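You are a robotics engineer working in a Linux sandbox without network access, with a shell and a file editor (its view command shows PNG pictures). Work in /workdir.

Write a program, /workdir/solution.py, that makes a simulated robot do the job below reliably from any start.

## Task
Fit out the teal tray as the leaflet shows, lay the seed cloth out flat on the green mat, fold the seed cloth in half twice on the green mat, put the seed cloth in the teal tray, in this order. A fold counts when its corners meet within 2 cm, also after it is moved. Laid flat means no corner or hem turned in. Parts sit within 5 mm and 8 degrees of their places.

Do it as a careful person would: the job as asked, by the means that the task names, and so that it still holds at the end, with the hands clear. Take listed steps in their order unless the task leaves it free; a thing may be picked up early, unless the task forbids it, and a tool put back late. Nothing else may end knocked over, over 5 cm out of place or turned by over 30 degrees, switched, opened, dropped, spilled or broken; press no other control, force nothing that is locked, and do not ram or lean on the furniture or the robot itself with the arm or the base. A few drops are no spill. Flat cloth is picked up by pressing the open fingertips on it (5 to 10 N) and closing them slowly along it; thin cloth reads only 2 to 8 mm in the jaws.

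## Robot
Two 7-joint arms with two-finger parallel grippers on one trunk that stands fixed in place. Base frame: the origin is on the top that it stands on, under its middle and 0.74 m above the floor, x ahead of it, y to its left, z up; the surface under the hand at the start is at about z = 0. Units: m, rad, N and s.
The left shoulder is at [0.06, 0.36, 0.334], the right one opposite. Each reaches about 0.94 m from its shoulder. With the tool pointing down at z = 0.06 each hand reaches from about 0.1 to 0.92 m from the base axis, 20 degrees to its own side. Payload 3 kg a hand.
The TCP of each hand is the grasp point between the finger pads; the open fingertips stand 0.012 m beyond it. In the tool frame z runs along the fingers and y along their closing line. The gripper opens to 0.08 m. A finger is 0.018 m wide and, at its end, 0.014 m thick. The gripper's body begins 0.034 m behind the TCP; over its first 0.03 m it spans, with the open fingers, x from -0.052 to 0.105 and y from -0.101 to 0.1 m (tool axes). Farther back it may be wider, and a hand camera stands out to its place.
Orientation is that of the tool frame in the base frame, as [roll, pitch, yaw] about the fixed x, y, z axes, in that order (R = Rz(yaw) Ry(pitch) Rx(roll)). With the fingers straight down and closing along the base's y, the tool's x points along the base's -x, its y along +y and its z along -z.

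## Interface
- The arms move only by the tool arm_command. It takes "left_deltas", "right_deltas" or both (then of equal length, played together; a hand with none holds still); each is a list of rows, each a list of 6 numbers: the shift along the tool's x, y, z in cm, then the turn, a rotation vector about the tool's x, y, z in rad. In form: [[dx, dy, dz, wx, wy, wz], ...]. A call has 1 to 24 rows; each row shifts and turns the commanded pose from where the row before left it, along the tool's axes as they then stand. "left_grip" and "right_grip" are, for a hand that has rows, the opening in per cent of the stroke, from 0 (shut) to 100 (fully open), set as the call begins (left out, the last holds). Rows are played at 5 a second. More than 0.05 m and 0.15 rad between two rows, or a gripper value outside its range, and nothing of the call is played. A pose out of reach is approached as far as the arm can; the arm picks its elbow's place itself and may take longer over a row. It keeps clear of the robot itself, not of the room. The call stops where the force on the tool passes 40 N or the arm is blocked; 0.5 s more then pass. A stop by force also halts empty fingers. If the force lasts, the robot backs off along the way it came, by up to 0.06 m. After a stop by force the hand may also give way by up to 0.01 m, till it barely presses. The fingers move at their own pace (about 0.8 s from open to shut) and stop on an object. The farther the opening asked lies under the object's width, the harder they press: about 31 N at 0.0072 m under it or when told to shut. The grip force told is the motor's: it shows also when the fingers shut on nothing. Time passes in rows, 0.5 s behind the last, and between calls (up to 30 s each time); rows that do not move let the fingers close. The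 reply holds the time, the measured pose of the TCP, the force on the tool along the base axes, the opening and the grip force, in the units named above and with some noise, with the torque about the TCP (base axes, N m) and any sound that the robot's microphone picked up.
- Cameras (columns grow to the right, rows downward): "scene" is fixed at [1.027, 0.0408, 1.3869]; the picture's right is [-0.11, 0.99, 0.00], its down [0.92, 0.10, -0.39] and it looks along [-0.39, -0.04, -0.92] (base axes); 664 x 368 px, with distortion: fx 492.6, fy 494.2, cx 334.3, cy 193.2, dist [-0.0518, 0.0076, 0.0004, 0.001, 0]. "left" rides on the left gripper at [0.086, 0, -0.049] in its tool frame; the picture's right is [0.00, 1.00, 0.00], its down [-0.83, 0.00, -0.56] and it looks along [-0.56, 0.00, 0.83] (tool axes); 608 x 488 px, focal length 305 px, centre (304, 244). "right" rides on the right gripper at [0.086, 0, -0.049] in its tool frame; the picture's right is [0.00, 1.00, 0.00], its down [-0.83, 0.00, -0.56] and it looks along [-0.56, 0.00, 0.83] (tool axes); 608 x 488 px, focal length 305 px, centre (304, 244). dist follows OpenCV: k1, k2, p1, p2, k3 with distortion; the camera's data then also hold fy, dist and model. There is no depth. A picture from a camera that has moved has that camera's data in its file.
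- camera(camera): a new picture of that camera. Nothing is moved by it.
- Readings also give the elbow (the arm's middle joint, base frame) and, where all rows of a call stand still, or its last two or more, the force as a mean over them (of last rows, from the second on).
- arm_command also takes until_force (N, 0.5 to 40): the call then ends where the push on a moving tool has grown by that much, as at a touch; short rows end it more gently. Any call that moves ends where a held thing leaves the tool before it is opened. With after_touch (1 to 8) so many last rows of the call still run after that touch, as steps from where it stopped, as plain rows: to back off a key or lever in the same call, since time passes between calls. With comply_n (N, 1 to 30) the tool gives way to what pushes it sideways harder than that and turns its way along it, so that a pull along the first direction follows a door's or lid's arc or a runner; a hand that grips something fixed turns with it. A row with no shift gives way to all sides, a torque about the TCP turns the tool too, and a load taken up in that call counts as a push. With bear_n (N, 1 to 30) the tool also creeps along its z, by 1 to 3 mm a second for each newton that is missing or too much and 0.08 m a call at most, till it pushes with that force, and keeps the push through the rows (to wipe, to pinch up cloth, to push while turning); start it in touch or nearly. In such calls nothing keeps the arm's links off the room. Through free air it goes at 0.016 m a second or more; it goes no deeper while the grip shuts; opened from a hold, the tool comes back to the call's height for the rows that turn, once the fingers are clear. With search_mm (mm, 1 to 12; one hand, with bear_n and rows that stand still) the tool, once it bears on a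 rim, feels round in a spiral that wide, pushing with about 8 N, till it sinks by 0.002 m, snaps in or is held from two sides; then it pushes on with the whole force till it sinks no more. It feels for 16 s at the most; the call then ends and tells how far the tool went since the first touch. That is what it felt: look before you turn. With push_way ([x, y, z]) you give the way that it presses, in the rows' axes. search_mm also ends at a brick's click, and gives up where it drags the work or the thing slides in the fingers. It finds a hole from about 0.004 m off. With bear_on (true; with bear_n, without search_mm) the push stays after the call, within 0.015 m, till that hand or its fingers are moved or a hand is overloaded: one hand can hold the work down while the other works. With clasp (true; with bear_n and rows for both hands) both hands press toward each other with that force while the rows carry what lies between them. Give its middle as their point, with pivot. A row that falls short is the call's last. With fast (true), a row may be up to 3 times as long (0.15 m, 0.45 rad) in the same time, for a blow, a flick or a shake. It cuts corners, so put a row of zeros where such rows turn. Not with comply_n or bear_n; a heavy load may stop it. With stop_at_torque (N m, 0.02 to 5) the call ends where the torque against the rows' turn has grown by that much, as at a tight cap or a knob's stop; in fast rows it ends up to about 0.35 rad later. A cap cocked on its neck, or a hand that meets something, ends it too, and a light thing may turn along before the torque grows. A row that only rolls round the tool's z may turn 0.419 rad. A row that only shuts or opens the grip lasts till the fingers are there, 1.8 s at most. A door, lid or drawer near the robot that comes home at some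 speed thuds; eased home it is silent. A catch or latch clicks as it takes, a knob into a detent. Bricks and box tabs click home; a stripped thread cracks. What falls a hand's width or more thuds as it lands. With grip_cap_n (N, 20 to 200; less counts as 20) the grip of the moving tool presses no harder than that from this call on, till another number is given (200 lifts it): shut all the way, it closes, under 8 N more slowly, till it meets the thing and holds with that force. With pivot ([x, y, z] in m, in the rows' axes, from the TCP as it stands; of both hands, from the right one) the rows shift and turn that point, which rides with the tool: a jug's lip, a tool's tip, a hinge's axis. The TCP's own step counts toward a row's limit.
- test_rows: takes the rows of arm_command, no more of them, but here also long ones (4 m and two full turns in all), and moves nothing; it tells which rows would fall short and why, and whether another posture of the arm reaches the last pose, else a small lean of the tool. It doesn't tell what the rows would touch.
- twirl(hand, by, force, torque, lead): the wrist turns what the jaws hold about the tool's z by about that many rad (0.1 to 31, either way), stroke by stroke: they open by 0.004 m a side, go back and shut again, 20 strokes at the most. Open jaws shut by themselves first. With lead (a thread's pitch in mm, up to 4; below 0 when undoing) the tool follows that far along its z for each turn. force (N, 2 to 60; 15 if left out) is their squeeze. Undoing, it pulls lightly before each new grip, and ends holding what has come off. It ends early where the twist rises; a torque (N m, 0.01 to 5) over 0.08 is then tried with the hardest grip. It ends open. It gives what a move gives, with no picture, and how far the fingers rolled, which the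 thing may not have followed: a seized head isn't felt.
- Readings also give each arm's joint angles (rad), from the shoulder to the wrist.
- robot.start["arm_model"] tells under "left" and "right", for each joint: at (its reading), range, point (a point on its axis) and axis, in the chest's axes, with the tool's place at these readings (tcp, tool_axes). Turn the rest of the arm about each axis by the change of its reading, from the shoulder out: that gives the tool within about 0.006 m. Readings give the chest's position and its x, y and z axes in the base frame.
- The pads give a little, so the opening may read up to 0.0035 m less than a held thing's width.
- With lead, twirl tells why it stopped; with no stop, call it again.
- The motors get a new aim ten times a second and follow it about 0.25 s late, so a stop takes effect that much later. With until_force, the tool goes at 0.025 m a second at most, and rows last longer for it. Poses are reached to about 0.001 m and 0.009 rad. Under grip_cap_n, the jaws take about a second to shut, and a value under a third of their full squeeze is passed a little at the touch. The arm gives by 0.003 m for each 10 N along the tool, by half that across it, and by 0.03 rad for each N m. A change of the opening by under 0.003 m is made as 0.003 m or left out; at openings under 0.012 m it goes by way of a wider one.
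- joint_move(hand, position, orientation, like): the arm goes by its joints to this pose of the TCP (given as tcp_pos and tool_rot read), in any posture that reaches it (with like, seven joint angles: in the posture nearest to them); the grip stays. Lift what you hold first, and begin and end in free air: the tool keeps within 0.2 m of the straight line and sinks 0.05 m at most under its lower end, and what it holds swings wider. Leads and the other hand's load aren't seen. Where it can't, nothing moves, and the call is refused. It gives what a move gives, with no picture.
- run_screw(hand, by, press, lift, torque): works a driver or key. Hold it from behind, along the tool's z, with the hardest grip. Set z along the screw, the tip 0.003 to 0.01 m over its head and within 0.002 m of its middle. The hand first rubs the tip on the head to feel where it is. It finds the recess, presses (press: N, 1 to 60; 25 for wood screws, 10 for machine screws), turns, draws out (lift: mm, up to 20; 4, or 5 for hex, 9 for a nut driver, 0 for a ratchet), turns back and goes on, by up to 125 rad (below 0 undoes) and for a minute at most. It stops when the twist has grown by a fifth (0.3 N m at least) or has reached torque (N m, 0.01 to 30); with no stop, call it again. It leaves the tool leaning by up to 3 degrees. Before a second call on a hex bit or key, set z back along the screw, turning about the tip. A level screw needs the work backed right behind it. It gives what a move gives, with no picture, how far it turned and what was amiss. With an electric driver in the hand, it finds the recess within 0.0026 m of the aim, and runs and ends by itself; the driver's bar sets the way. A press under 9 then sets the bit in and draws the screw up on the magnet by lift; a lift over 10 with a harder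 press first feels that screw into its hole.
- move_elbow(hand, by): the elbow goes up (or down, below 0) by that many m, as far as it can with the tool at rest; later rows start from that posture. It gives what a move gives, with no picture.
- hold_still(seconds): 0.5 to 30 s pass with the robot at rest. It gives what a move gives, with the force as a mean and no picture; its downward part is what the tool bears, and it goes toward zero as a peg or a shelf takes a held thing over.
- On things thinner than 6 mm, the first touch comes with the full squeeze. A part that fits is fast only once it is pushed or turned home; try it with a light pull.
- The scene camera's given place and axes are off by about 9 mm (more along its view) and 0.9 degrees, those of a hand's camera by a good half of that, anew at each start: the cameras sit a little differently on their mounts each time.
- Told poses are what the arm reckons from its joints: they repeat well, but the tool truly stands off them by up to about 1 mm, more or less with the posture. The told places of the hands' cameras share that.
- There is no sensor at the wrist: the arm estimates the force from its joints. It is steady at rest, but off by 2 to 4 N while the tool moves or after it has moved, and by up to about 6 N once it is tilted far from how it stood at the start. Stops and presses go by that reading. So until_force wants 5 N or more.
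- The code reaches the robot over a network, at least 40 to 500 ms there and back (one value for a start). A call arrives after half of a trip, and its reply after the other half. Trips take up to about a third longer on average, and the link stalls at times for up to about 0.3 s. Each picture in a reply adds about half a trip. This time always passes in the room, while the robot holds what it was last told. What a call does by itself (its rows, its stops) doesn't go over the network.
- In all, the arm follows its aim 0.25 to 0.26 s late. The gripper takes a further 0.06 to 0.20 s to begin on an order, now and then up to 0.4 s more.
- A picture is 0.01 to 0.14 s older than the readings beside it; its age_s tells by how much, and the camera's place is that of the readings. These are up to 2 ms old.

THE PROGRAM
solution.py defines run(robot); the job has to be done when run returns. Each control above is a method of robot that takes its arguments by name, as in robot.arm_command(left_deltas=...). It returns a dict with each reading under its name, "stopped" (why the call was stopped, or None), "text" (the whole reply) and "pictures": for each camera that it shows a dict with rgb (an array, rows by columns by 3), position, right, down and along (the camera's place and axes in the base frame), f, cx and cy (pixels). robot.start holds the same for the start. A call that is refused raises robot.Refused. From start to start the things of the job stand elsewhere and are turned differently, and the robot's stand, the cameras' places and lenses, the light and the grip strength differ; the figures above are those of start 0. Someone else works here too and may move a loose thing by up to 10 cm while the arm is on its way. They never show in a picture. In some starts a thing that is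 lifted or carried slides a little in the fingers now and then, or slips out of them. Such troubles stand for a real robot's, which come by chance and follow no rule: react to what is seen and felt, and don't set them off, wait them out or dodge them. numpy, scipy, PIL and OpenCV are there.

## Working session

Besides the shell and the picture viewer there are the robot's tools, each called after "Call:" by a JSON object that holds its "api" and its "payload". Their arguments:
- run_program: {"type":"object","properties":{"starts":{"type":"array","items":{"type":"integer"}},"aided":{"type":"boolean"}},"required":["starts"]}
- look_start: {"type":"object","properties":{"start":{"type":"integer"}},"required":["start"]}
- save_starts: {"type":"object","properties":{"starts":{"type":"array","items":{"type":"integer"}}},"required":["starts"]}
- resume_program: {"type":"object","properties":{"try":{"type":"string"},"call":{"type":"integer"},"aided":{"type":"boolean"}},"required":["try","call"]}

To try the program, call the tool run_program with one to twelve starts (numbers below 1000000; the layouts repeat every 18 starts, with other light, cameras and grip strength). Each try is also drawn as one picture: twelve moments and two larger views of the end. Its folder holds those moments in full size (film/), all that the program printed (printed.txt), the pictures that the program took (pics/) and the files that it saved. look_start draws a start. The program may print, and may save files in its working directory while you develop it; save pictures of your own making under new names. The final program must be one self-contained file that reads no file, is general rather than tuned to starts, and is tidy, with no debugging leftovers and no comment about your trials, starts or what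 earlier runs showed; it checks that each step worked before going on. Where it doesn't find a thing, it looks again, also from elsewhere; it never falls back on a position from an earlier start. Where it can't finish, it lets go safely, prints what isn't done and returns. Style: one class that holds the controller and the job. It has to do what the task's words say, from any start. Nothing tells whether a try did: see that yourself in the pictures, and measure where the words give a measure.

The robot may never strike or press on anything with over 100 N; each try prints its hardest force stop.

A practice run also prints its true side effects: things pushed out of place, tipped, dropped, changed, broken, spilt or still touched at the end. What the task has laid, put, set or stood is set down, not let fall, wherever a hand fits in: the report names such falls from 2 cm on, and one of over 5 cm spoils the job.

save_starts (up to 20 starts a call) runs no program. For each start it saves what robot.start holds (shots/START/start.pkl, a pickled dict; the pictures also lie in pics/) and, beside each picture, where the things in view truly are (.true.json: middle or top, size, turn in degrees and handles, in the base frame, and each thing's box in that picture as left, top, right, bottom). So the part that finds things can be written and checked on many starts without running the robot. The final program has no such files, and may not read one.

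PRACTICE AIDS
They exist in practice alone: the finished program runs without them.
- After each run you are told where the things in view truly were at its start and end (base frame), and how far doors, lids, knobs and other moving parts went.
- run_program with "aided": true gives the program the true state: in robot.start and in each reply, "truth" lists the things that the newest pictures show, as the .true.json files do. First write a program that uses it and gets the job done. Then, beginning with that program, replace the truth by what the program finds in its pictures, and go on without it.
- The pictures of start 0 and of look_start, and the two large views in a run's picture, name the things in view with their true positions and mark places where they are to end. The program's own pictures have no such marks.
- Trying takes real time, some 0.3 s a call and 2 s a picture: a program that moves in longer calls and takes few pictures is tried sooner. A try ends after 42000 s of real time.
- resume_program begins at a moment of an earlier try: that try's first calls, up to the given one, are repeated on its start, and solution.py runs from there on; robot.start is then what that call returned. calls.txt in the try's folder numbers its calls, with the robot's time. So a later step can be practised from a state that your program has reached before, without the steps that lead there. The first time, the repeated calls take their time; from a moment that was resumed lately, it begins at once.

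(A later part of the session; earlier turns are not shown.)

```bash
cd /workdir; cat src/d_cloth_vision.py src/e_class.py
```

```text
# ---------------------------------------------------------------- the cloth

def pale_mask(rgb):
    """Cream cloth and paper, as against the grey table, the mat, wood and the tray."""
    red, blue = chroma(rgb, 1.0)
    bright = cv2.GaussianBlur(rgb, (0, 0), 1.0).min(-1) > 232
    return (bright | ((blue - red > 0.07) & (blue - red < 0.34))) & (red < 0.08)


def locate_leaflet(views, mat):
    """The line of the leaflet's foot, as its outward normal and its distance along that, or None."""
    grid = table_grid(mat[:2] + [-0.36, -0.26], mat[:2] + [-0.08, 0.26], 0.002)
    falls = []
    for view in views:
        light = hide_fingers(view, np.log(cv2.GaussianBlur(view.rgb[..., 0], (0, 0), 1.0) + 4))
        light = sample(light, project(view, at(grid, 0.0)), np.nan)
        falls.append(np.clip((light[:-4] - light[4:]) / 0.15, -1, 1))
    fall = np.nan_to_num(np.fmin.reduce(falls))
    points = grid[2:-2]
    off_mat_edge = np.abs((points - mat[:2]) @ way(mat[2]) + mat[3] / 2) > 0.007
    points, fall = points[(fall > 0.3) & off_mat_edge], fall[(fall > 0.3) & off_mat_edge]
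    lines = []
    for angle in np.radians(np.arange(-35, 35.1, 0.5)):
        votes = np.convolve(np.histogram(points @ way(angle), 250, (0.1, 0.6), weights=fall)[0], np.ones(4), "same")
        lines.append((votes.max(), angle, 0.104 + 0.002 * votes.argmax()))
    votes, angle, depth = max(lines)
    return SimpleNamespace(normal=way(angle), depth=depth) if votes > 200 else None


def cloth_outline(views, mat, leaflet, beyond=None):
    """The outline of the cloth on the table, anticlockwise in 2 mm steps, or None.

    With beyond, a point and a direction, only the part that lies ahead of that point counts.
    """
    grid = table_grid(mat[:2] - [0.26, 0.32], mat[:2] + [0.22, 0.32], 0.001)
    on_mat = np.abs((grid - mat[:2]) @ turned(mat[2])[:2, :2]).max(-1) < mat[3] / 2 - 0.003
    maps = []
    for view in views:
        pixels = project(view, at(grid, 0.002))
        smooth = cv2.GaussianBlur(view.rgb, (0, 0), 0.7)
        redness = hide_fingers(view, (smooth[..., 0] + 4) / (smooth[..., 1] + 4))
        over_mat = np.clip((sample(redness, pixels, np.nan) - 0.80) / 0.24, 0, 1)
        over_table = sample(hide_fingers(view, pale_mask(view.rgb)), pixels, np.nan)
        maps.append(np.where(on_mat, over_mat, over_table))
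    maps = np.array(maps)
    cloth = (np.nan_to_num(maps, nan=1.0).min(0) > 0.5) & np.isfinite(maps).any(0)
    if leaflet is not None:
        cloth &= grid @ leaflet.normal > leaflet.depth + 0.004
    if beyond is not None:
        cloth &= (grid - beyond[0]) @ beyond[1] > 0
    cloth = cv2.morphologyEx(cloth.astype(np.uint8), cv2.MORPH_CLOSE, np.ones((3, 3)))
    cloth = cv2.morphologyEx(cloth, cv2.MORPH_OPEN, np.ones((4, 4)), anchor=(1, 1))
    count, labels = cv2.connectedComponents(cloth)
    if count < 2:
        return None
    edge = contour_of(labels == 1 + np.bincount(labels[on_mat], minlength=count)[1:].argmax(), grid)
    if abs(area_of(edge)) < 0.002:
        return None
    edge = edge if area_of(edge) > 0 else edge[::-1]
    edge = np.mean([np.roll(edge, k, 0) for k in (-1, 0, 1)], 0)
    run = np.append(0, np.cumsum(np.linalg.norm(np.roll(edge, -1, 0) - edge, axis=1)))
    steps = np.linspace(0, run[-1], round(run[-1] / 0.002), endpoint=False)
    return np.column_stack([np.interp(steps, run, np.append(edge[:, k], edge[0, k])) for k in (0, 1)])


def inner_angles(edge, span):
    ahead, behind = np.roll(edge, -span, 0) - edge, np.roll(edge, span, 0) - edge
    return np.degrees(np.arctan2(cross(ahead, behind), (ahead * behind).sum(1)) % (2 * np.pi))


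def cloth_tips(edge):
    """The outline's pointed places, each with how much it looks like a free corner of the cloth."""
    fine, coarse = inner_angles(edge, 8), inner_angles(edge, 17)
    mean = 0.6 * fine + 0.4 * coarse
    lowest = np.min([np.roll(mean, k) for k in range(-9, 10)], 0)
    tips = []
    for k in np.flatnonzero((mean <= lowest) & (mean < 158)):
        inward = unit(unit(edge[(k + 14) % len(edge)] - edge[k]) + unit(edge[k - 14] - edge[k]))
        square = np.exp(-((fine[k] - 96) / 16) ** 2 - ((coarse[k] - 92) / 13) ** 2)
        sharp = 0.45 / (1 + np.exp((min(fine[k], coarse[k]) - 100) / 8))
        tips.append(SimpleNamespace(index=k, point=edge[k], inward=inward, angle=mean[k],
                                    corner=max(square, sharp, 0.03)))
    return tips


def hem_between(edge, a, b):
    """How far the outline strays from the straight line between two of its tips."""
    if (b.index - a.index) % len(edge) > len(edge) / 2:
        a, b = b, a
    part = np.roll(edge, -a.index, 0)[:(b.index - a.index) % len(edge) + 1]
    return np.abs(cross(unit(b.point - a.point), part - a.point)).max()




def four_corners(edge):
    """The corners of a roughly rectangular outline, anticlockwise."""
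    turn = np.radians(cv2.minAreaRect(edge.astype(np.float32))[2])
    return np.array([edge[np.argmax(edge @ way(turn + (k + 0.5) * np.pi / 2))] for k in range(4)])


def shape_of(edge):
    """An outline as a quadrangle: its sides, its bluntest corner and its deepest dent."""
    corners = four_corners(edge)
    sides = np.roll(corners, -1, 0) - corners
    inside = np.min([cross(unit(side), edge - corner) for corner, side in zip(corners, sides)], 0)
    angles = inner_angles(edge, 8)[[np.argmin(np.linalg.norm(edge - corner, axis=1)) for corner in corners]]
    return SimpleNamespace(corners=corners, sides=np.linalg.norm(sides, axis=1), bluntest=angles.max(),
                           dent=inside.max(), bulge=-inside.min(), area=area_of(edge) / CLOTH ** 2)


def lies_flat(edge):
    shape = shape_of(edge)
    return shape.area > 0.94 and shape.sides.min() > 0.94 * CLOTH and shape.bluntest < 120 and shape.dent < 0.012


def end_of(corners, direction):
    """The two corners that lie farthest in a direction, the left one first."""
    pair = corners[np.argsort(corners @ direction)[2:]]
    return pair[np.argsort(-pair @ left_of(direction))]


def chord(edge, point, direction):
    """How far the cloth reaches from a point of its outline, up to 6 cm."""
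    polygon = edge.astype(np.float32)
    return next((d for d in np.arange(0.008, 0.06, 0.002)
                 if cv2.pointPolygonTest(polygon, tuple(map(float, point + d * direction)), False) < 0), 0.06)


def pair_worth(edge, a, b, held):
    """How much stretching the cloth between two tips promises, given where it was last let go.

    The best is two neighbouring corners, the next best a corner and a far point of its hem. The
    tip that trailed last is a corner, and the line to it from a single held point a diagonal.
    """
    span = np.linalg.norm(a.point - b.point)
    if not 0.13 < span < 1.07 * CLOTH:
        return 0.0
    corner, was_held, aside = [a.corner, b.corner], [False, False], 1.0
    if len(held):
        away = np.linalg.norm(edge - held[0], axis=1) if len(held) == 1 else np.abs(cross(unit(held[0] - held[1]), edge - held[1]))
        for k, tip in enumerate((a, b)):
            trailing = np.clip(1 - (away.max() - away[tip.index]) / 0.06, 0, 1)
            was_held[k] = away[tip.index] < 0.045
            corner[k] = 0.6 * corner[k] if was_held[k] else max(corner[k], 0.9 * trailing * (tip.angle < 125))
        if len(held) == 1:
            axis = unit(edge[away.argmax()] - held[0])
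            aside = np.clip(max(abs(cross(axis, tip.point - held[0])) for tip in (a, b)) / 0.08, 0.1, 1)
    straight = np.exp(-(hem_between(edge, a, b) / 0.018) ** 2)
    neighbours = corner[0] * corner[1] * np.exp(-((span - CLOTH) / 0.05) ** 2)
    worth = min(span / CLOTH, 1) * (0.25 + max(corner)) * (0.55 + 0.45 * straight) + neighbours + 0.3 * min(corner)
    return worth * aside * (0.3 if all(was_held) else 1.0)
# ---------------------------------------------------------------- room for the hands

def hand_points(p):
    """Points on the hand's body and camera at a pose."""
    local = [np.array(list(product(*(np.linspace(a, b, n) for a, b, n in zip(low, high, counts)))))
             for (low, high), counts in zip(HAND_BOXES, ((3, 9, 3), (7, 3, 3)))]
    return p[:3] + np.vstack(local) @ tool_axes(p).T


def finger_points(p, opening):
    """The corners of the two fingertips at a pose."""
    spans = [sign * (opening / 2 + thick) for sign in (-1, 1) for thick in (0.0, 0.014)]
    return p[:3] + np.array(list(product((-0.009, 0.009), spans, (TIP,)))) @ tool_axes(p).T


def box_distance(points, centre, yaw, size):
    """Roughly how far points are from an upright box that stands on the table."""
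    local = np.abs((points[:, :2] - centre[:2]) @ turned(yaw)[:2, :2]) - np.array(size[:2]) / 2
    return np.maximum(local.max(1), points[:, 2] - size[2]).min()


def shoulder(hand):
    return np.array([0.06, 0.36 * SIDE[hand]])


def in_reach(hand, p, margin=0.3):
    """Whether the wrist gets to a pose, and the last joint is in range there."""
    arm = p[:2] - 0.3 * tool_axes(p)[:2, 2] - shoulder(hand)
    twist = SIDE[hand] * (p[3] - heading(arm))
    return 0.27 < np.linalg.norm(arm) < REACH and -3.64 + margin < twist < 2.07 - margin


def gap_between(left, right):
    """Roughly the least room between the two hands and forearms."""
    hands, arms = [], []
    for hand, p in zip(HANDS, (left, right)):
        hands.append(hand_points(p))
        wrist = p[:3] - 0.31 * tool_axes(p)[:, 2]
        back = shoulder(hand) - wrist[:2]
        rise = np.interp(np.linalg.norm(back), (0.35, 0.6, 0.8), (1.3, 0.6, 0.15))
        forearm = [wrist + at(unit(back) * d, rise * max(d - 0.09, 0.0)) for d in np.linspace(0, 0.33, 12)]
        arms.append(np.vstack([np.linspace(p[:3] - 0.13 * tool_axes(p)[:, 2], wrist, 7), forearm]))

    def least(a, b):
        return np.linalg.norm(a[:, None] - b, axis=-1).min()

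    return min(least(*hands) - 0.005, least(*arms) - 0.115,
               least(hands[0], arms[1]) - 0.06, least(hands[1], arms[0]) - 0.06)


def hem_grip(hem, inward, yaw):
    """A pinch across a hem: one fingertip stays on the cloth while the other scrapes the hem up to it."""
    return SimpleNamespace(pose=pose(hem + (HEM_DEPTH - HEM_OPENING / 2) * inward, TIP + 0.01, yaw),
                           opening=HEM_OPENING, follow=HEM_OPENING / 2 * inward)


def straddle_grip(point, yaw, opening):
    """A pinch that gathers a tip of the cloth from both sides."""
    return SimpleNamespace(pose=pose(point, TIP + 0.01, yaw), opening=opening, follow=np.zeros(2))


class Trouble(Exception):
    """A step of the job did not work."""


class Slip(Trouble):
    """A hand lost what it held."""


class SproutingTrayJob:
    """The controller and the job."""

    def __init__(self, robot):
        self.robot = robot
        self.state = robot.start
        self.aim = {hand: np.zeros(6) for hand in HANDS}
        self.aim = {hand: self.measured(hand) for hand in HANDS}
        self.gains = {hand: np.ones(3, np.float32) for hand in HANDS}
        self.mounts = {hand: np.zeros(6) for hand in HANDS}
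        self.mat = self.leaflet = self.tray = None
        self.misses = []

    # ------------------------------------------------------------ motion

    def measured(self, hand):
        axes = Rotation.from_euler("xyz", self.state[hand + "_tool_rot"]).as_matrix()
        pitch, roll, yaw = Rotation.from_matrix(axes @ FLIP).as_euler("yxz")
        p = self.state[hand + "_tcp_pos"]
        return pose(p, p[2], self.aim[hand][3] + wrap(yaw - self.aim[hand][3]), -pitch, roll)

    def width(self, hand):
        return self.state[hand + "_gripper_width"]

    def force(self, hand):
        return np.array(self.state.get(hand + "_mean force", self.state[hand + "_force"]))

    def move(self, paths, step=0.045, opening=None, rest=0, **options):
        """Move hands together through their poses; returns why they were stopped, if they were."""
        paths = {hand: np.vstack([self.aim[hand], path]) for hand, path in paths.items()}
        poses = {hand: [path[0]] for hand, path in paths.items()}
        for leg in range(1, len(next(iter(paths.values())))):
            spans = [path[leg] - path[leg - 1] for path in paths.values()]
            count = max(max(np.linalg.norm(s[:3]) / step, np.hypot(s[3], np.hypot(s[4], s[5])) / 0.125) for s in spans)
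            for hand, path in paths.items():
                poses[hand] += list(np.linspace(path[leg - 1], path[leg], max(1, int(np.ceil(count))) + 1)[1:])
        rows = {hand: [self.row(a, b) for a, b in zip(line, line[1:])] + [[0.0] * 6] * rest
                for hand, line in poses.items()}
        if opening is not None:
            options.update({hand + "_grip": float(np.clip(100 * opening / STROKE, 0, 100)) for hand in paths})
        for first in range(0, len(next(iter(rows.values()))), 24):
            self.state = self.robot.arm_command(**{hand + "_deltas": line[first:first + 24]
                                                   for hand, line in rows.items()}, **options)
            for hand, line in poses.items():
                self.aim[hand] = line[min(first + 24, len(line) - 1)]
                reached = self.measured(hand)
                if self.state["stopped"] or "bear_n" in options or np.linalg.norm((reached - self.aim[hand])[:3]) > 0.008:
                    self.aim[hand] = reached
            if self.state["stopped"]:
                break
        return self.state["stopped"]

    @staticmethod
    def row(start, end):
        axes = tool_axes(start)
        turn = Rotation.from_matrix(axes.T @ tool_axes(end)).as_rotvec()
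        return [float(v) for v in (*(100 * (end - start)[:3] @ axes), *turn)]

    def holds(self, hand):
        return self.width(hand) > 0.0008

    def carry(self, paths, **options):
        """Move hands that hold something, and go no further if they lose it or are stopped."""
        stopped = self.move(paths, **options)
        if not all(self.holds(hand) for hand in paths):
            raise Slip("what was held slipped from the fingers")
        if stopped and "until_force" not in options:
            raise Trouble(stopped)

    def stay(self, hands, rows=1, **options):
        return self.move({hand: self.aim[hand] for hand in hands}, rest=rows - 1, **options)

    def look(self, hand):
        view = make_view(self.robot.camera(camera=hand)["pictures"][hand], hand, self.width(hand) < 0.015)
        view.rgb = np.where(view.rgb.min(-1, keepdims=True) > 250, view.rgb, view.rgb * self.gains[hand])
        return remounted(view, self.mounts[hand])

    def room_at(self, p, opening):
        """The least room between a hand and the things about the mat that it could hit."""
        points = np.vstack([hand_points(p), finger_points(p, opening)])
        rooms = [points[:, 1].min() - (self.mat[1] - 0.65)]
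        if self.leaflet is not None:
            ahead = points[:, :2] @ self.leaflet.normal - self.leaflet.depth + 0.48 * points[:, 2]
            beside = np.abs(points[:, 1] - self.mat[1]) - 0.28
            rooms.append(np.max([0.9 * ahead, beside, points[:, 2] - 0.27], 0).min())
        if self.tray is not None:
            rooms.append(box_distance(points, self.tray, self.tray[2], (TRAY, TRAY, TRAY_HEIGHT)))
            pocket = self.tray[:2] - 0.122 * way(self.tray[2])
            rooms.append(box_distance(points, pocket, self.tray[2], (0.016, 0.064, 0.095)))
        return min(rooms)

    # ------------------------------------------------------------ finding the way about

    def survey(self):
        """Find the mat, and calibrate both cameras on its edges."""
        self.move({hand: camera_pose((0.44, 0.24 * SIDE[hand]), 0.40, 0.0, -0.3) for hand in HANDS}, opening=STROKE)
        views = [self.look(hand) for hand in HANDS]
        mat = locate_mat(views)
        if mat is None:
            raise Trouble("the green mat was not found")
        for ahead, aside, z, yaw in ((0.0, 0.26, 0.27, 1.57), (0.15, 0.2, 0.32, 2.6)):
            self.move({hand: camera_pose(mat[:2] + [ahead, aside * SIDE[hand]], z, -yaw * SIDE[hand], -0.1)
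                       for hand in HANDS})
            views += [self.look(hand) for hand in HANDS]
        self.gains, self.mounts, self.mat, share = calibrate(views, mat)
```

```bash
cd /workdir; cat src/g_cloth.py dev/dbg.py
```

```text
    # ------------------------------------------------------------ handling the cloth

    def watch_pose(self, hand):
        return camera_pose(self.mat[:2] + [0.0, 0.2 * SIDE[hand]], 0.41, -SIDE[hand] * np.pi / 2, -0.05)

    def rest_pose(self, hand):
        return pose(self.mat[:2] + [-0.05, 0.38 * SIDE[hand]], 0.3, -SIDE[hand] * np.pi / 2)

    def see_cloth(self):
        self.move({hand: self.watch_pose(hand) for hand in HANDS}, opening=STROKE)
        views = [self.look(hand) for hand in HANDS]
        self.leaflet = locate_leaflet(views, self.mat) or self.leaflet
        edge = cloth_outline(views, self.mat, self.leaflet)
        if edge is None:
            raise Trouble("the cloth was not found")
        return edge

    def can_pinch(self, hand, grip):
        on_table = np.abs(grip.pose[1] - self.mat[1]) < 0.2 and grip.pose[0] < self.mat[0] + 0.21
        return on_table and in_reach(hand, grip.pose) and self.room_at(grip.pose, grip.opening) > 0.003

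    def grips_at(self, hand, edge, tip):
        """The ways in which a hand can pinch a tip of the cloth, each with a cost."""
        grips = []
        for sign in (1, -1):
            near, hem, far = edge[(tip.index + sign * np.array([4, 10, 22])) % len(edge)]
            inward = sign * left_of(unit(far - near))
            width = chord(edge, hem, inward)
            for yaw in heading(far - near) + np.pi * np.arange(-2, 3):
                grips.append((0.0, hem_grip(hem, inward, yaw) if width > 0.03 else
                              straddle_grip(hem + inward * width / 2, yaw, 0.046)))
        for yaw in heading(tip.inward) + np.pi * np.arange(-2, 3):
            grips.append((0.5 * (tip.angle > 75), straddle_grip(tip.point + 0.022 * tip.inward, yaw, 0.046)))
        return [(cost + sum(0.6 for p in self.misses if np.linalg.norm((p - grip.pose)[:4] * [1, 1, 0, 0.03]) < 0.012), grip)
                for cost, grip in grips if self.can_pinch(hand, grip)]

    def pinch(self, grips):
        """Press the open fingertips on the cloth, close them, and lift a little."""
        idle = {hand: [self.rest_pose(hand)] * 2 for hand in HANDS if hand not in grips}
        openings = {hand + "_grip": 100 * grip.opening / STROKE for hand, grip in grips.items()}
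        self.move({**idle, **{hand: [raised(grip.pose, 0.15), raised(grip.pose, 0.025)] for hand, grip in grips.items()}},
                  **openings)
        self.move({hand: grip.pose for hand, grip in grips.items()}, step=0.013)
        self.stay(grips, 5, bear_n=8)
        LOG('pressed', self)
        self.move({hand: shifted(self.aim[hand], grip.follow) for hand, grip in grips.items()},
                  step=0.012, rest=2, opening=0.0, bear_n=8)
        LOG('pinch', self)
        self.move({hand: raised(self.aim[hand], 0.012) for hand in grips}, opening=0.0, rest=1)
        LOG('lifted', self)
        missed = [grip.pose for hand, grip in grips.items() if not self.holds(hand)]
        if missed:
            self.misses += missed
            self.let_go(grips)
        return not missed

    def let_go(self, hands):
        self.stay(hands, 1, opening=0.04)
        self.move({hand: raised(self.aim[hand], 0.1) for hand in hands})

    def smooth_down(self, hands, ahead, layers):
        """Let go of a hem that was laid down moving ahead, and stroke it flat with the rear finger."""
        opening, lean = 0.03, 0.3
        self.stay(hands, 1, opening=opening)
        SNAP(self, 'open', hands)
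        paths = {}
        for hand in hands:
            start = self.aim[hand]
            tilted = pose((0, 0), 0, start[3], 0, lean * np.sign(cross(way(start[3]), ahead)))
            tips = finger_points(tilted, opening)
            heel = tips[np.argsort(tips[:, 2])[:2]].mean(0)
            paths[hand] = [shifted(raised(tilted, layers * LAYER + z - heel[2]), start[:2] + s * ahead - heel[:2])
                           for s, z in ((-0.022, 0.012), (-0.002, 0.011), (0.014, 0.007), (0.022, 0.003))]
        self.move(paths, step=0.01)
        self.stay(hands, 2, bear_n=6)
        LOG('smoothed', self)
        self.move({hand: [raised(self.aim[hand], 0.03), (raised(self.aim[hand], 0.11)) * [1, 1, 1, 1, 0, 0]] for hand in hands})

    # ------------------------------------------------------------ laying the cloth flat

    def choose_tip(self, edge):
        """The grip for one hand on the tip that sticks out most."""
        options = [(cost - 12 * np.linalg.norm(tip.point - edge.mean(0)) - 4 * tip.point[0] + 0.01 * tip.angle
                    + 0.4 * (way(grip.pose[3]) @ tip.inward < 0) + 0.1 * abs(grip.pose[3] + SIDE[hand] * 2.3)
                    - SIDE[hand] * self.mat[1], hand, grip)
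                   for tip in cloth_tips(edge) for hand in HANDS for cost, grip in self.grips_at(hand, edge, tip)]
        if not options:
            raise Trouble("no part of the cloth can be reached")
        _, hand, grip = min(options, key=lambda option: option[0])
        return {hand: grip}

    def choose_pair(self, edge, held):
        """The grips for both hands on the most promising two tips, or None."""
        pairs = [(pair_worth(edge, a, b, held), a, b) for a, b in combinations(cloth_tips(edge), 2)]
        best, choice = 0.25, None
        for worth, a, b in sorted(pairs, key=lambda pair: -pair[0]):
            for on_left, on_right in ((a, b), (b, a)) if worth > best else ():
                swing = wrap(np.pi / 2 - heading(on_left.point - on_right.point))
                for (cost_l, left), (cost_r, right) in product(self.grips_at("left", edge, on_left),
                                                               self.grips_at("right", edge, on_right)):
                    askew = abs(left.pose[3] + swing + np.pi / 2) + abs(right.pose[3] + swing - np.pi / 2)
                    score = worth - 0.3 * (cost_l + cost_r) - 0.07 * askew - 0.03 * abs(swing)
                    if score > best and abs(swing) < 2.0 and min(
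                            gap_between(shifted(left.pose, k * left.follow), shifted(right.pose, k * right.follow))
                            for k in (0, 1)) > 0.015:
                        best, choice = score, {"left": left, "right": right}
        return choice

    def trail(self, hand):
        """Let the cloth hang from one hand, and trail it across the mat; returns where it was let go."""
        side, mat = SIDE[hand], self.mat[:2]
        other = "right" if hand == "left" else "left"
        yaw = -side * 2.3
        self.move({other: self.rest_pose(other)})
        start = mat + [-0.17, -0.17 * side]
        start = shoulder(hand) + unit(start - shoulder(hand)) * min(np.linalg.norm(start - shoulder(hand)), 0.64)
        end = mat + [0.16, 0.15 * side]
        self.carry({hand: [raised(self.aim[hand], 0.04), pose(mat + [-0.05, 0.0], 0.32, yaw), pose(start, 0.44, yaw)]}, rest=3)
        self.carry({hand: [pose(end + 0.15 * (start - end), 0.05, yaw), pose(end, 0.028, yaw)]}, step=0.03)
        self.let_go([hand])
        return [end]

    def spread(self):
        """Let the cloth hang taut between both hands, and trail it across the mat; returns where it was let go."""
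        left, right = self.aim["left"], self.aim["right"]
        middle, span = (left[:2] + right[:2]) / 2, np.linalg.norm(left[:2] - right[:2])
        start = heading(left - right)
        swing = wrap(np.pi / 2 - start)
        askew = {hand: np.clip(self.aim[hand][3] + swing + SIDE[hand] * np.pi / 2, -1.5, 1.5) for hand in HANDS}

        def line(ahead, z, width, share):
            return {hand: pose(self.mat[:2] + [ahead, SIDE[hand] * width / 2], z,
                               share * askew[hand] - SIDE[hand] * np.pi / 2) for hand in HANDS}

        share = next((k for k in (1.0, 0.7, 0.4) if gap_between(*line(0.0, 0.4, span, k).values()) > 0.03), 0.0)
        top = line(-0.12, 0.40, span, share)
        self.carry({hand: [pose(middle + k * (self.mat[:2] + [-0.12, 0.0] - middle) + SIDE[hand] * span / 2 * way(start + k * swing),
                                0.03 + 0.37 * k ** 0.7, self.aim[hand][3] + k * (top[hand][3] - self.aim[hand][3]))
                           for k in (0.03, 0.25, 0.5, 0.75, 1.0)] for hand in HANDS})
        LOG('up', self)
        self.carry(line(-0.12, 0.40, CLOTH + 0.02, share), step=0.01, until_force=5)
        LOG('stretched', self)
        span = self.aim["left"][1] - self.aim["right"][1] - 0.006
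        if span > CLOTH + 0.008:
            raise Slip("the hands hold opposite corners")
        self.carry(line(-0.245, 0.40, span, share), step=0.025, rest=3)
        self.carry({hand: [line(ahead, z, span, share)[hand] for ahead, z in ((-0.235, 0.392), (-0.215, 0.375), (0.11, 0.045))]
                    for hand in HANDS}, step=0.03)
        self.carry(line(0.168, 0.024, span, share), step=0.015)
        LOG('laid', self)
        held = [self.aim[hand][:2] for hand in HANDS]
        if span > CLOTH - 0.07 and share * max(map(abs, askew.values())) < 0.6:
            self.smooth_down(HANDS, way(0.0), 1)
        else:
            self.let_go(HANDS)
        return held

    def lay_flat(self):
        """Open the cloth out pass by pass; returns its outline once it lies flat."""
        held, areas = [], []
        for _ in range(9):
            edge = self.see_cloth()
            if lies_flat(edge):
                SHOW(self, edge, {}, 'FLAT')
                return edge
            areas.append(area_of(edge) / CLOTH ** 2)
            stuck = len(areas) > 2 and max(areas[-3:]) < min(0.65, areas[-3] + 0.05)
            grips = self.choose_pair(edge, held) if areas[-1] > 0.19 and not stuck else None
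            grips = grips or self.choose_tip(edge)
            SHOW(self, edge, {h: g.pose for h, g in grips.items()})
            if not self.pinch(grips):
                continue
            self.misses = []
            try:
                held = self.spread() if len(grips) == 2 else self.trail(*grips)
            except Slip:
                LOG('slip', self)
                held = self.recover_cloth()
            if len(held) < 2:
                areas = []
        raise Trouble("the cloth would not lie flat")

    def recover_cloth(self):
        """After a slip, trail the cloth out with a hand that still holds it."""
        holding = sorted((hand for hand in HANDS if self.holds(hand) and self.width(hand) < 0.02), key=self.width)
        if holding:
            self.stay([hand for hand in HANDS if hand != holding[0]], 1, opening=STROKE)
            try:
                return self.trail(holding[0])
            except Slip:
                pass
        self.let_go(HANDS)
        return []

    # ------------------------------------------------------------ folding the cloth

    def fold(self, edge, hands, direction, layers):
        """Carry the cloth's end over to its other end, with a hand at each corner or one in the middle."""
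        corners = four_corners(edge)
        near, far = end_of(corners, -direction)[::-1], end_of(corners, direction)
        across = unit(near[0] - near[1])
        ahead, length = -left_of(across), np.linalg.norm(far.mean(0) - near.mean(0))
        width = np.linalg.norm(near[0] - near[1])
        if len(hands) == 2:
            offsets = {hand: SIDE[hand] * np.sign(across[1]) * (width / 2 - 0.022) for hand in hands}
            yaws = {hand: wrap(heading(across) + SIDE[hand] * np.pi / 2, np.pi) - SIDE[hand] * np.pi / 2 for hand in hands}
        else:
            offsets, yaws = {hands[0]: 0.0}, {hands[0]: wrap(heading(across), np.pi) - SIDE[hands[0]] * np.pi}
        grips = {}
        for hand in hands:
            spot = near.mean(0) + offsets[hand] * across
            hem = edge[np.linalg.norm(edge - spot, axis=1) < 0.014]
            grips[hand] = hem_grip(spot + ahead * np.median((hem - spot) @ ahead) if len(hem) else spot, ahead, yaws[hand])
        SHOW(self, edge, {h: g.pose for h, g in grips.items()}, 'fold')
        if not self.pinch(grips):
            return False
        SNAP(self, 'pinched', hands)

        def over(end, s, height):
            turn = wrap(heading(end[0] - end[1]) - heading(across))
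            side = unit(end[0] - end[1])
            return {hand: pose(end.mean(0) + offsets[hand] * side - s * left_of(side), TIP + height, yaws[hand] + turn)
                    for hand in hands}

        stops = [over(near, HEM_DEPTH + 0.024, 0.03), over((near + far) / 2, -0.008, length / 2 - HEM_DEPTH - 0.008),
                 over(far, -HEM_DEPTH - 0.05, 0.058)]
        self.carry({hand: [stop[hand] for stop in stops] for hand in hands}, step=0.02, rest=2)
        far = self.see_end(hands, far, ahead)
        SNAP(self, 'look', hands)
        stops = [over(far, -HEM_DEPTH - 0.015, 0.026), over(far, -HEM_DEPTH + 0.006, 2 * layers * LAYER + 0.008)]
        self.carry({hand: [stop[hand] for stop in stops] for hand in hands}, step=0.01, rest=1)
        LOG('over', self)
        self.smooth_down(hands, ahead, 2 * layers)
        return True

    def see_end(self, hands, corners, ahead):
        """Where the corners ahead of the holding hands lie now."""
        found = corners.copy()
        for hand in hands:
            edge = cloth_outline([self.look(hand)], self.mat, self.leaflet, (self.aim[hand][:2] + 0.03 * ahead, ahead))
            for k, sign in enumerate((1, -1)):
                if edge is not None and np.linalg.norm(corners[k] - self.aim[hand][:2]) < 0.2:
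                    seen = edge[np.argmax(edge @ (ahead + sign * left_of(ahead)))]
                    if np.linalg.norm(seen - corners[k]) < 0.04:
                        found[k] = seen
        NOTE('ends', np.round(corners * 1000).tolist(), np.round(found * 1000).tolist())
        return found

    def stow(self, edge):
        """Take the folded cloth by its four corners, and trail it into the tray."""
        hand = "left"
        corners = four_corners(edge)
        corner = corners[np.argmin(corners @ [1, 1])]
        inward = unit(corners.mean(0) - corner)
        grip = straddle_grip(corner + 0.032 * inward, heading(inward) - np.pi, 0.075)
        SHOW(self, edge, {hand: grip.pose}, 'stow')
        if not self.pinch({hand: grip}):
            return False
        SNAP(self, 'pinched', [hand, 'scene'])
        ahead, reach = way(self.tray[2] - np.pi / 4), np.linalg.norm(corners.mean(0) - corner)
        start = self.aim[hand]

        def in_tray(s, height):
            return pose(self.tray[:2] + s * ahead, TIP + 0.016 + height, heading(ahead))

        self.carry({hand: [shifted(raised(start, 0.1), 0.06 * inward), shifted(raised(start, 0.25), 0.14 * inward),
                           in_tray(-reach - 0.05, 0.25)]}, step=0.03, rest=4)
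        SNAP(self, 'hang', [hand, 'scene'])
        self.carry({hand: [in_tray(-reach - 0.02, 2 * reach - 0.02), in_tray(reach - 0.065, 0.025), in_tray(reach - 0.032, 0.008)]}, step=0.02)
        LOG('stowed', self)
        self.stay([hand], 1, opening=0.06)
        self.move({hand: raised(self.aim[hand], 0.15)})
        return True

import pickle, time
_T0 = time.time()
_N = [0]
def LOG(tag, job, hands=HANDS):
    s = job.state
    print('%6.1f %-9s' % (s['time'], tag), *['%s %s F%s w%.1f g%.0f |' % (h[0], np.round(np.array(s[h + '_tcp_pos']) * 1000).astype(int), np.round(job.force(h)).astype(int), job.width(h) * 1000, s[h + '_grasp_force']) for h in hands], (s['stopped'] or '')[:110], 'rt%d' % (time.time() - _T0), file=open('log.txt', 'a'))
def NOTE(*a):
    print(*a, file=open('log.txt', 'a'))
_look = SproutingTrayJob.look
def look(self, hand):
    cam = self.robot.camera
    class R:
        def camera(_, camera):
            r = cam(camera=camera); self._truth = r.get('truth'); return r
    robot, self.robot = self.robot, R()
    try: v = _look(self, hand)
    finally: self.robot = robot
    self._views = getattr(self, '_views', [])[-3:] + [v]
    return v
SproutingTrayJob.look = look
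def TRUE(job, name='seed cloth'):
    return [t for t in (getattr(job, '_truth', None) or []) if t['name'] == name]
def SHOW(job, edge, poses={}, text='', dy=0):
    _N[0] += 1
    lo = job.mat[:2] - [0.23, 0.25 - dy]
    grid = table_grid(lo, job.mat[:2] + [0.23, 0.25 + dy], 0.001)
    a, b = [sample(v.rgb, project(v, at(grid, 0.002))) for v in job._views[-2:]]
    im = np.clip(np.where(grid[..., 1:] > job.mat[1], a, b), 0, 255).astype(np.uint8)
    px = lambda p: (int(round((p[1] - lo[1]) * 1000)), int(round((p[0] - lo[0]) * 1000)))
    if edge is not None:
        for p in edge[::2]: cv2.circle(im, px(p), 0, (0, 0, 255), -1)
        for t in cloth_tips(edge):
            cv2.putText(im, '%d %.1f' % (t.angle, t.corner), px(t.point), 0, 0.4, (0, 0, 160), 1)
        text += ' area %.2f' % (area_of(edge) / CLOTH ** 2)
        sh = shape_of(edge); NOTE('   shape', np.round(sh.sides * 1000), 'blunt %.0f dent %.0f bulge %.0f' % (sh.bluntest, sh.dent * 1000, sh.bulge * 1000))
    for h, p in poses.items():
        d = tool_axes(p)[:2, 1] * 0.022
        cv2.line(im, px(p[:2] - d), px(p[:2] + d), (255, 0, 0) if h == 'left' else (255, 0, 255), 2)
        cv2.line(im, px(p[:2]), px(p[:2] + tool_axes(p)[:2, 0] * 0.05), (255, 0, 0) if h == 'left' else (255, 0, 255), 1)
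    tr = TRUE(job)
    for t in tr:
        for k, c in enumerate(t['own_corners']): cv2.circle(im, px(c), 4, (255, 120, 0), 2)
        text += ' open %.2f' % t['lies_open']
        NOTE('   corners', np.round(np.array(t['own_corners']) * 1000).astype(int).tolist(), t['lies_open'], t['top_z'])
    cv2.putText(im, '%d %s' % (_N[0], text), (3, 452), 0, 0.7, (255, 255, 0), 2)
    cv2.imwrite('show_%02d.png' % _N[0], im[..., ::-1])
    pickle.dump(dict(edge=edge, truth=tr, mat=job.mat, leaflet=job.leaflet, gains=job.gains, mounts=job.mounts, tray=job.tray, poses=poses, aim=job.aim), open('show_%02d.pkl' % _N[0], 'wb'))
    NOTE('show', _N[0], text)
def RESUME(robot):
    import base64
    d = pickle.loads(base64.b64decode(_STATE))
    job = SproutingTrayJob.__new__(SproutingTrayJob)
    st = robot.hold_still(seconds=0.5)
    job.__init__(SimpleNamespace(start=st)); job.robot = robot
    for k in ('mat', 'leaflet', 'gains', 'mounts', 'tray', 'aim'): setattr(job, k, d[k])
    job.aim = {h: job.measured(h) for h in HANDS}
    job._truth = d['truth']
    return job
_S = [0]
def SNAP(job, tag, cams=HANDS):
    _S[0] += 1
    ims = []
    for c in cams:
        r = job.robot.camera(camera=c)
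        if r.get('truth'): job._truth = r['truth']
        im = np.array(r['pictures'][c]['rgb'])
        im = im[130:450, 104:504] if c != 'scene' else cv2.resize(im, (577, 320))
        ims.append(im)
    im = np.ascontiguousarray(np.hstack(ims)[..., ::-1])
    cv2.putText(im, '%d %s' % (_S[0], tag), (3, 310), 0, 0.6, (0, 0, 255), 2)
    cv2.imwrite('snap_%02d.png' % _S[0], im)
    for t in TRUE(job): NOTE('   snap', _S[0], tag, np.round(np.array(t['own_corners']) * 1000).astype(int).tolist(), t['lies_open'], t['top_z'])
def CORNERS(job):
    return np.array(TRUE(job)[0]['own_corners'])[:, :2]
def TRUE_TRAY(job):
    for st in (job._truth or []), (job.robot.start.get('truth') or []):
        for t in st:
            if t['name'] == 'teal tray' and 'centre' in t:
                yaw = np.radians(t['yaw'] - 90); job.tray = np.array([*(np.array(t['centre'][:2]) + 0.007 * way(yaw)), yaw]); return
```

```bash
cd /workdir; for f in x9 x7 r_cloth r_flat tools mont; do echo "#### $f"; cat dev/$f.py; done; ls runs/006_start0 runs/006_start0/* runs/028_start10 runs/015_start10 | head -120; ls shots shots/0 shots/0/pics; du -sh runs
```

```text
#### x9

def spread_of(job):
    c = np.array(TRUE(job)[0]['own_corners']); d = np.linalg.norm(c[:, None] - c, axis=-1)
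    NOTE('   dist', np.round(d[np.triu_indices(4, 1)] * 1000).astype(int))
def C(job, tag): job.look('left'); NOTE('  ', tag, np.round(np.array(TRUE(job)[0]['own_corners']) * 1000).astype(int).tolist(), TRUE(job)[0]['top_z']); spread_of(job)

def slow_pinch(job, P, opening, force=8):
    hands = list(P)
    job.move({h: [raised(P[h], 0.12), raised(P[h], 0.025)] for h in hands}, opening=opening)
    job.move(P, step=0.013); job.stay(hands, 5, bear_n=force); LOG('pressed', job)
    for k in range(1, 5): job.stay(hands, 1, opening=opening - 0.004 * k, bear_n=force)
    job.stay(hands, 3, opening=0.0, bear_n=force); LOG('pinch', job)
    job.move({h: raised(job.aim[h], 0.012) for h in hands}, opening=0.0, rest=1); LOG('lifted', job)
    return all(job.holds(h) for h in hands)

def halve(job, edge, facing, lay, sign, centre, pitch, opening, roll, low):
    c = four_corners(edge); along = way(facing + np.pi / 2)
    l, r = end_of(c, along).mean(0), end_of(c, -along).mean(0)
    facing = heading(l - r) - np.pi / 2; half = max(np.linalg.norm(l - r) / 2 - 0.02, 0.058)
    def line(mid, th, z, r=0, extra=0):
        return {h: pose(mid + SIDE[h] * (half + extra) * way(th + np.pi / 2), z, th - SIDE[h] * np.pi / 2, pitch, -SIDE[h] * sign * r) for h in HANDS}
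    def go(*stops, **k): job.carry({h: [s[h] for s in stops] for h in HANDS}, **k)
    job.move(line((l + r) / 2, facing, 0.22, 0, 0.05))
    if not slow_pinch(job, line((l + r) / 2, facing, 0.024), opening, 9): return False
    SNAP(job, 'pinched')
    half = np.linalg.norm((job.aim['left'] - job.aim['right'])[:2]) / 2
    L = CLOTH / 2 - opening / 2
    Q = lambda s, z, r=0: line(centre + sign * (s + CLOTH / 4 - opening / 2) * way(lay), lay, TIP + z, r)
    go(line((l + r) / 2, facing, TIP + L + 0.015), step=0.02, rest=2)
    D = DRAG
    go(Q(-L - D - 0.02, L + 0.03), step=0.02, rest=4); C(job, 'hang')
    go(Q(-L - D - 0.005, L + 0.02, 0.15 * roll), Q(-D - 0.04, 0.065, roll), step=0.02); C(job, '60')
    go(Q(-D / 2 - 0.01, 0.055, roll), step=0.02); C(job, '55')
    go(Q(-0.01, low, roll), step=0.02); C(job, 'low')
    LOG('laid', job); SNAP(job, 'laid', ['right', 'scene'])
    job.move(Q(0, low, roll), opening=0.03, rest=2); SNAP(job, 'open'); C(job, 'open')
    job.move({h: [Q(0.035, low + 0.03, roll)[h], line(centre, lay, 0.2, 0, 0.05)[h]] for h in HANDS}, step=0.03)
    return True

def run(robot):
    job = RESUME(robot)
    edge = job.see_cloth()
    if FIRST:
        if not halve(job, edge, 0, np.pi / 4, 1, job.mat[:2] + [0.01, 0], 0.0, 0.04, 0.0, 0.008): return
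        edge = job.see_cloth(); SHOW(job, edge); spread_of(job)
    if not halve(job, edge, -np.pi / 4, LAY, SIGN, job.mat[:2] + [0.0, 0], 0.2, 0.04, ROLL, LOW): return
    edge = job.see_cloth(); SHOW(job, edge); spread_of(job)
#### x7

def spread_of(job):
    c = np.array(TRUE(job)[0]['own_corners']); d = np.linalg.norm(c[:, None] - c, axis=-1)
    NOTE('   dist', np.round(d[np.triu_indices(4, 1)] * 1000).astype(int))

def slow_pinch(job, P, opening, force=8):
    hands = list(P)
    idle = {hand: [job.rest_pose(hand)] * 2 for hand in HANDS if hand not in P}
    job.move({**idle, **{h: [raised(P[h], 0.15), raised(P[h], 0.025)] for h in hands}}, **{h + '_grip': 100 * opening / STROKE for h in hands})
    job.move(P, step=0.013); job.stay(hands, 5, bear_n=force); LOG('pressed', job); NOTE('   roll', [np.round(job.measured(h)[5], 4) for h in hands], [np.round(job.state[h + '_torque'], 2) for h in hands])
    for k in range(1, 5): job.stay(hands, 1, opening=opening - 0.004 * k, bear_n=force)
    job.stay(hands, 3, opening=0.0, bear_n=force); LOG('pinch', job)
    job.move({h: raised(job.aim[h], 0.012) for h in hands}, opening=0.0, rest=1); LOG('lifted', job)
    return all(job.holds(h) for h in hands)


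def halve(job, edge, along, far_hand, centre, ahead, pitch, opening, inset=0.02):
    """along: direction of the fold line, toward the left hand"""
    c = four_corners(edge)
    l, r = end_of(c, along).mean(0), end_of(c, -along).mean(0)
    a = unit(l - r); half = max(np.linalg.norm(l - r) / 2 - inset, 0.058)
    def line(mid, d, z, h):
        return pose(mid + SIDE[h] * half * d, z, wrap(heading(d) - np.pi / 2) - SIDE[h] * np.pi / 2, pitch)
    P = {h: line((l + r) / 2, a, 0.024, h) for h in HANDS}
    NOTE('gap', gap_between(P['left'], P['right']), [job.room_at(P[h], opening) for h in HANDS], [in_reach(h, P[h]) for h in HANDS])
    job.move({h: shifted(raised(P[h], 0.2), SIDE[h] * (0.03 * a + [0, 0.1])) for h in HANDS})
    if not slow_pinch(job, P, opening, FORCE): return False
    SNAP(job, 'pinched')
    half = np.linalg.norm((job.aim['left'] - job.aim['right'])[:2]) / 2 - 0.0005
    L = CLOTH / 2 - opening / 2
    Q = lambda h, s, z: line(centre + (s + CLOTH / 4 - opening / 2) * ahead, along, TIP + z, h)
    job.carry({h: raised(job.aim[h], L + 0.015) for h in HANDS}, step=0.02, rest=2)
    job.carry({h: Q(h, -L - 0.05, L + 0.03) for h in HANDS}, step=0.02, rest=4)
    LOG('hang', job); job.look('left'); NOTE('   hang', np.round(np.array(TRUE(job)[0]['own_corners']) * 1000).tolist())
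    job.carry({h: [Q(h, -L - 0.035, L + 0.02), Q(h, -0.04, 0.027), Q(h, -0.005, 0.015)] for h in HANDS}, step=0.02)
    LOG('laid', job)
    job.look('left'); NOTE('   held', np.round(np.array(TRUE(job)[0]['own_corners']) * 1000).tolist())
    job.move({h: Q(h, 0.004, 0.015) for h in HANDS}, opening=0.018, rest=2); SNAP(job, 'open')
    job.move({h: Q(h, 0.04, 0.016) for h in HANDS}, step=0.012); SNAP(job, 'swept')
    job.move({h: [raised(job.aim[h], 0.08), shifted(raised(job.aim[h], 0.15), SIDE[h] * (0.03 * a + [0, 0.1]))] for h in HANDS})
    return True

def run(robot):
    job = RESUME(robot)
    edge = job.see_cloth()
    if not halve(job, edge, way(0), 'left', job.mat[:2] + [0.03, 0], way(np.pi / 2), PITCH, OPEN): return
    edge = job.see_cloth(); SHOW(job, edge); spread_of(job)

    c = four_corners(edge); h = 'left'
    sp = end_of(c, way(np.pi / 2)); a = unit(sp[1] - sp[0]); inward = -left_of(a)
    g = hem_grip(sp.mean(0), inward, wrap(heading(a), np.pi) - np.pi)
    g.pose[2] += 0.004
    ok = job.pinch({h: g}); SNAP(job, 'spine', ['left', 'scene'])
    ahead = way(job.tray[2] + np.pi / 2); T = lambda s, z: pose(job.tray[:2] + s * ahead, TIP + z, job.tray[2] - np.pi)
    job.carry({h: [shifted(raised(job.aim[h], 0.04), 0.03 * ahead), T(-0.16, 0.075), T(-0.05, 0.075)]}, step=0.02); SNAP(job, 'over', ['left', 'scene'])
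    job.carry({h: [T(0.01, 0.055), T(0.045, 0.016)]}, step=0.015); SNAP(job, 'in', ['left', 'scene'])
    job.move({h: T(0.054, 0.016)}, opening=0.018, rest=2)
    job.move({h: [T(0.085, 0.017), T(0.085, 0.1)]}, step=0.012)
    job.move({'left': camera_pose(job.tray[:2] + [0, 0.15], 0.35, -np.pi / 2)}, opening=STROKE)
    job.look('left'); job._views = job._views[-1:] * 2; SHOW(job, None, {}, 'end', 0.25); spread_of(job)
#### r_cloth

def run(robot):
    job = SproutingTrayJob(robot)
    job.survey(); TRUE_TRAY(job)
    try:
        edge = job.lay_flat()
        for hands, d, layers in ((HANDS, way(np.pi), 1), (['left'], way(-np.pi / 2), 2)):
            for _ in range(2):
                ok = job.fold(edge, hands, d, layers)
                edge = job.see_cloth()
                if ok: break
        job.stow(edge)
        job.move({'left': camera_pose(job.tray[:2] + [0, 0.15], 0.35, -np.pi / 2)}, opening=STROKE)
        job.look('left'); job._views = job._views[-1:] * 2; SHOW(job, None, {}, 'end', 0.25)
    except Trouble as e:
        print(e); NOTE('TROUBLE', e)
#### r_flat

def run(robot):
    job = SproutingTrayJob(robot)
    job.survey()
    job.lay_flat()
#### tools
import json, cv2, numpy as np, glob, pickle
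def load(path):
    path = path.replace('.png', '')
    d = json.load(open(path + '.json'))
    d = {k: np.array(v) if isinstance(v, list) else v for k, v in d.items()}
    d['rgb'] = cv2.imread(path + '.png')[..., ::-1].copy()
    return d
def truth(i):
    out = []; seen = set()
    for c in ['scene', 'right', 'left']:
        for t in json.load(open(f'/workdir/shots/{i%18}/pics/000_{c}.true.json'))['things']:
            t.pop('box', None); k = json.dumps(t)
            if k not in seen: seen.add(k); out.append(t)
    return out
def mat_y(i):
    return {0:.005,1:.005,2:.055,3:.005,4:.055,5:-.095,6:.005,7:-.095,8:.005,9:.005,10:.055,11:.055,12:-.095,13:.005,14:.005,15:.005,16:.005,17:.055}[i%18]
def tile(ims, cols):
    H=max(i.shape[0] for i in ims);W=max(i.shape[1] for i in ims)
    rows=(len(ims)+cols-1)//cols
    M=np.zeros((rows*H,cols*W,3),np.uint8)
    for k,i in enumerate(ims):
        if i.ndim==2: i=np.dstack([i]*3)
        M[k//cols*H:k//cols*H+i.shape[0],k%cols*W:k%cols*W+i.shape[1]]=i
    return M
def save(name, rgb): cv2.imwrite(name, np.ascontiguousarray(rgb[..., ::-1]) if rgb.ndim==3 else rgb)
def pics(run, cam=''):
    return sorted((f for f in glob.glob(f'/workdir/runs/{run}/pics/*{cam}.png') if '/000_' not in f), key=lambda f: int(f.split('/')[-1].split('_')[0]))
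#### mont
import sys,cv2,numpy as np
out=sys.argv[1]; cols=int(sys.argv[2]); sc=float(sys.argv[3])
ims=[]
for f in sys.argv[4:]:
    i=cv2.imread(f)
    i=cv2.resize(i,None,fx=sc,fy=sc,interpolation=cv2.INTER_CUBIC if sc>1 else cv2.INTER_AREA)
    cv2.putText(i,'/'.join(f.split('/')[-3:]).replace('/pics','').replace('.png',''),(3,14),0,0.5,(0,0,255),1)
    ims.append(i)
H=max(i.shape[0] for i in ims);W=max(i.shape[1] for i in ims)
rows=(len(ims)+cols-1)//cols
M=np.zeros((rows*H,cols*W,3),np.uint8)
for k,i in enumerate(ims): M[k//cols*H:k//cols*H+i.shape[0],k%cols*W:k%cols*W+i.shape[1]]=i
cv2.imwrite(out,M)
runs/006_start0/calls.txt
runs/006_start0/film.png
runs/006_start0/printed.txt
runs/006_start0/solution.py

runs/006_start0:
calls.txt
film.png
printed.txt
solution.py

runs/015_start10:
calls.txt
film.png
log.txt
printed.txt
show_01.pkl
show_01.png
show_02.pkl
show_02.png
show_03.pkl
show_03.png
show_04.pkl
show_04.png
show_05.pkl
show_05.png
show_06.pkl
show_06.png
show_07.pkl
show_07.png
show_08.pkl
show_08.png
show_09.pkl
show_09.png
snap_01.png
snap_02.png
snap_03.png
snap_04.png
snap_05.png
snap_06.png
snap_07.png
snap_08.png
snap_09.png
solution.py

runs/028_start10:
calls.txt
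film.png
log.txt
printed.txt
show_01.pkl
show_01.png
snap_01.png
snap_02.png
snap_03.png
solution.py
shots:
0
1
10
11
12
13
14
15
16
17
2
3
4
5
6
7
8
9

shots/0:
pics
start.pkl

shots/0/pics:
000_left.json
000_left.png
000_left.true.json
000_right.json
000_right.png
000_right.true.json
000_scene.json
000_scene.png
000_scene.true.json
159M	runs
```

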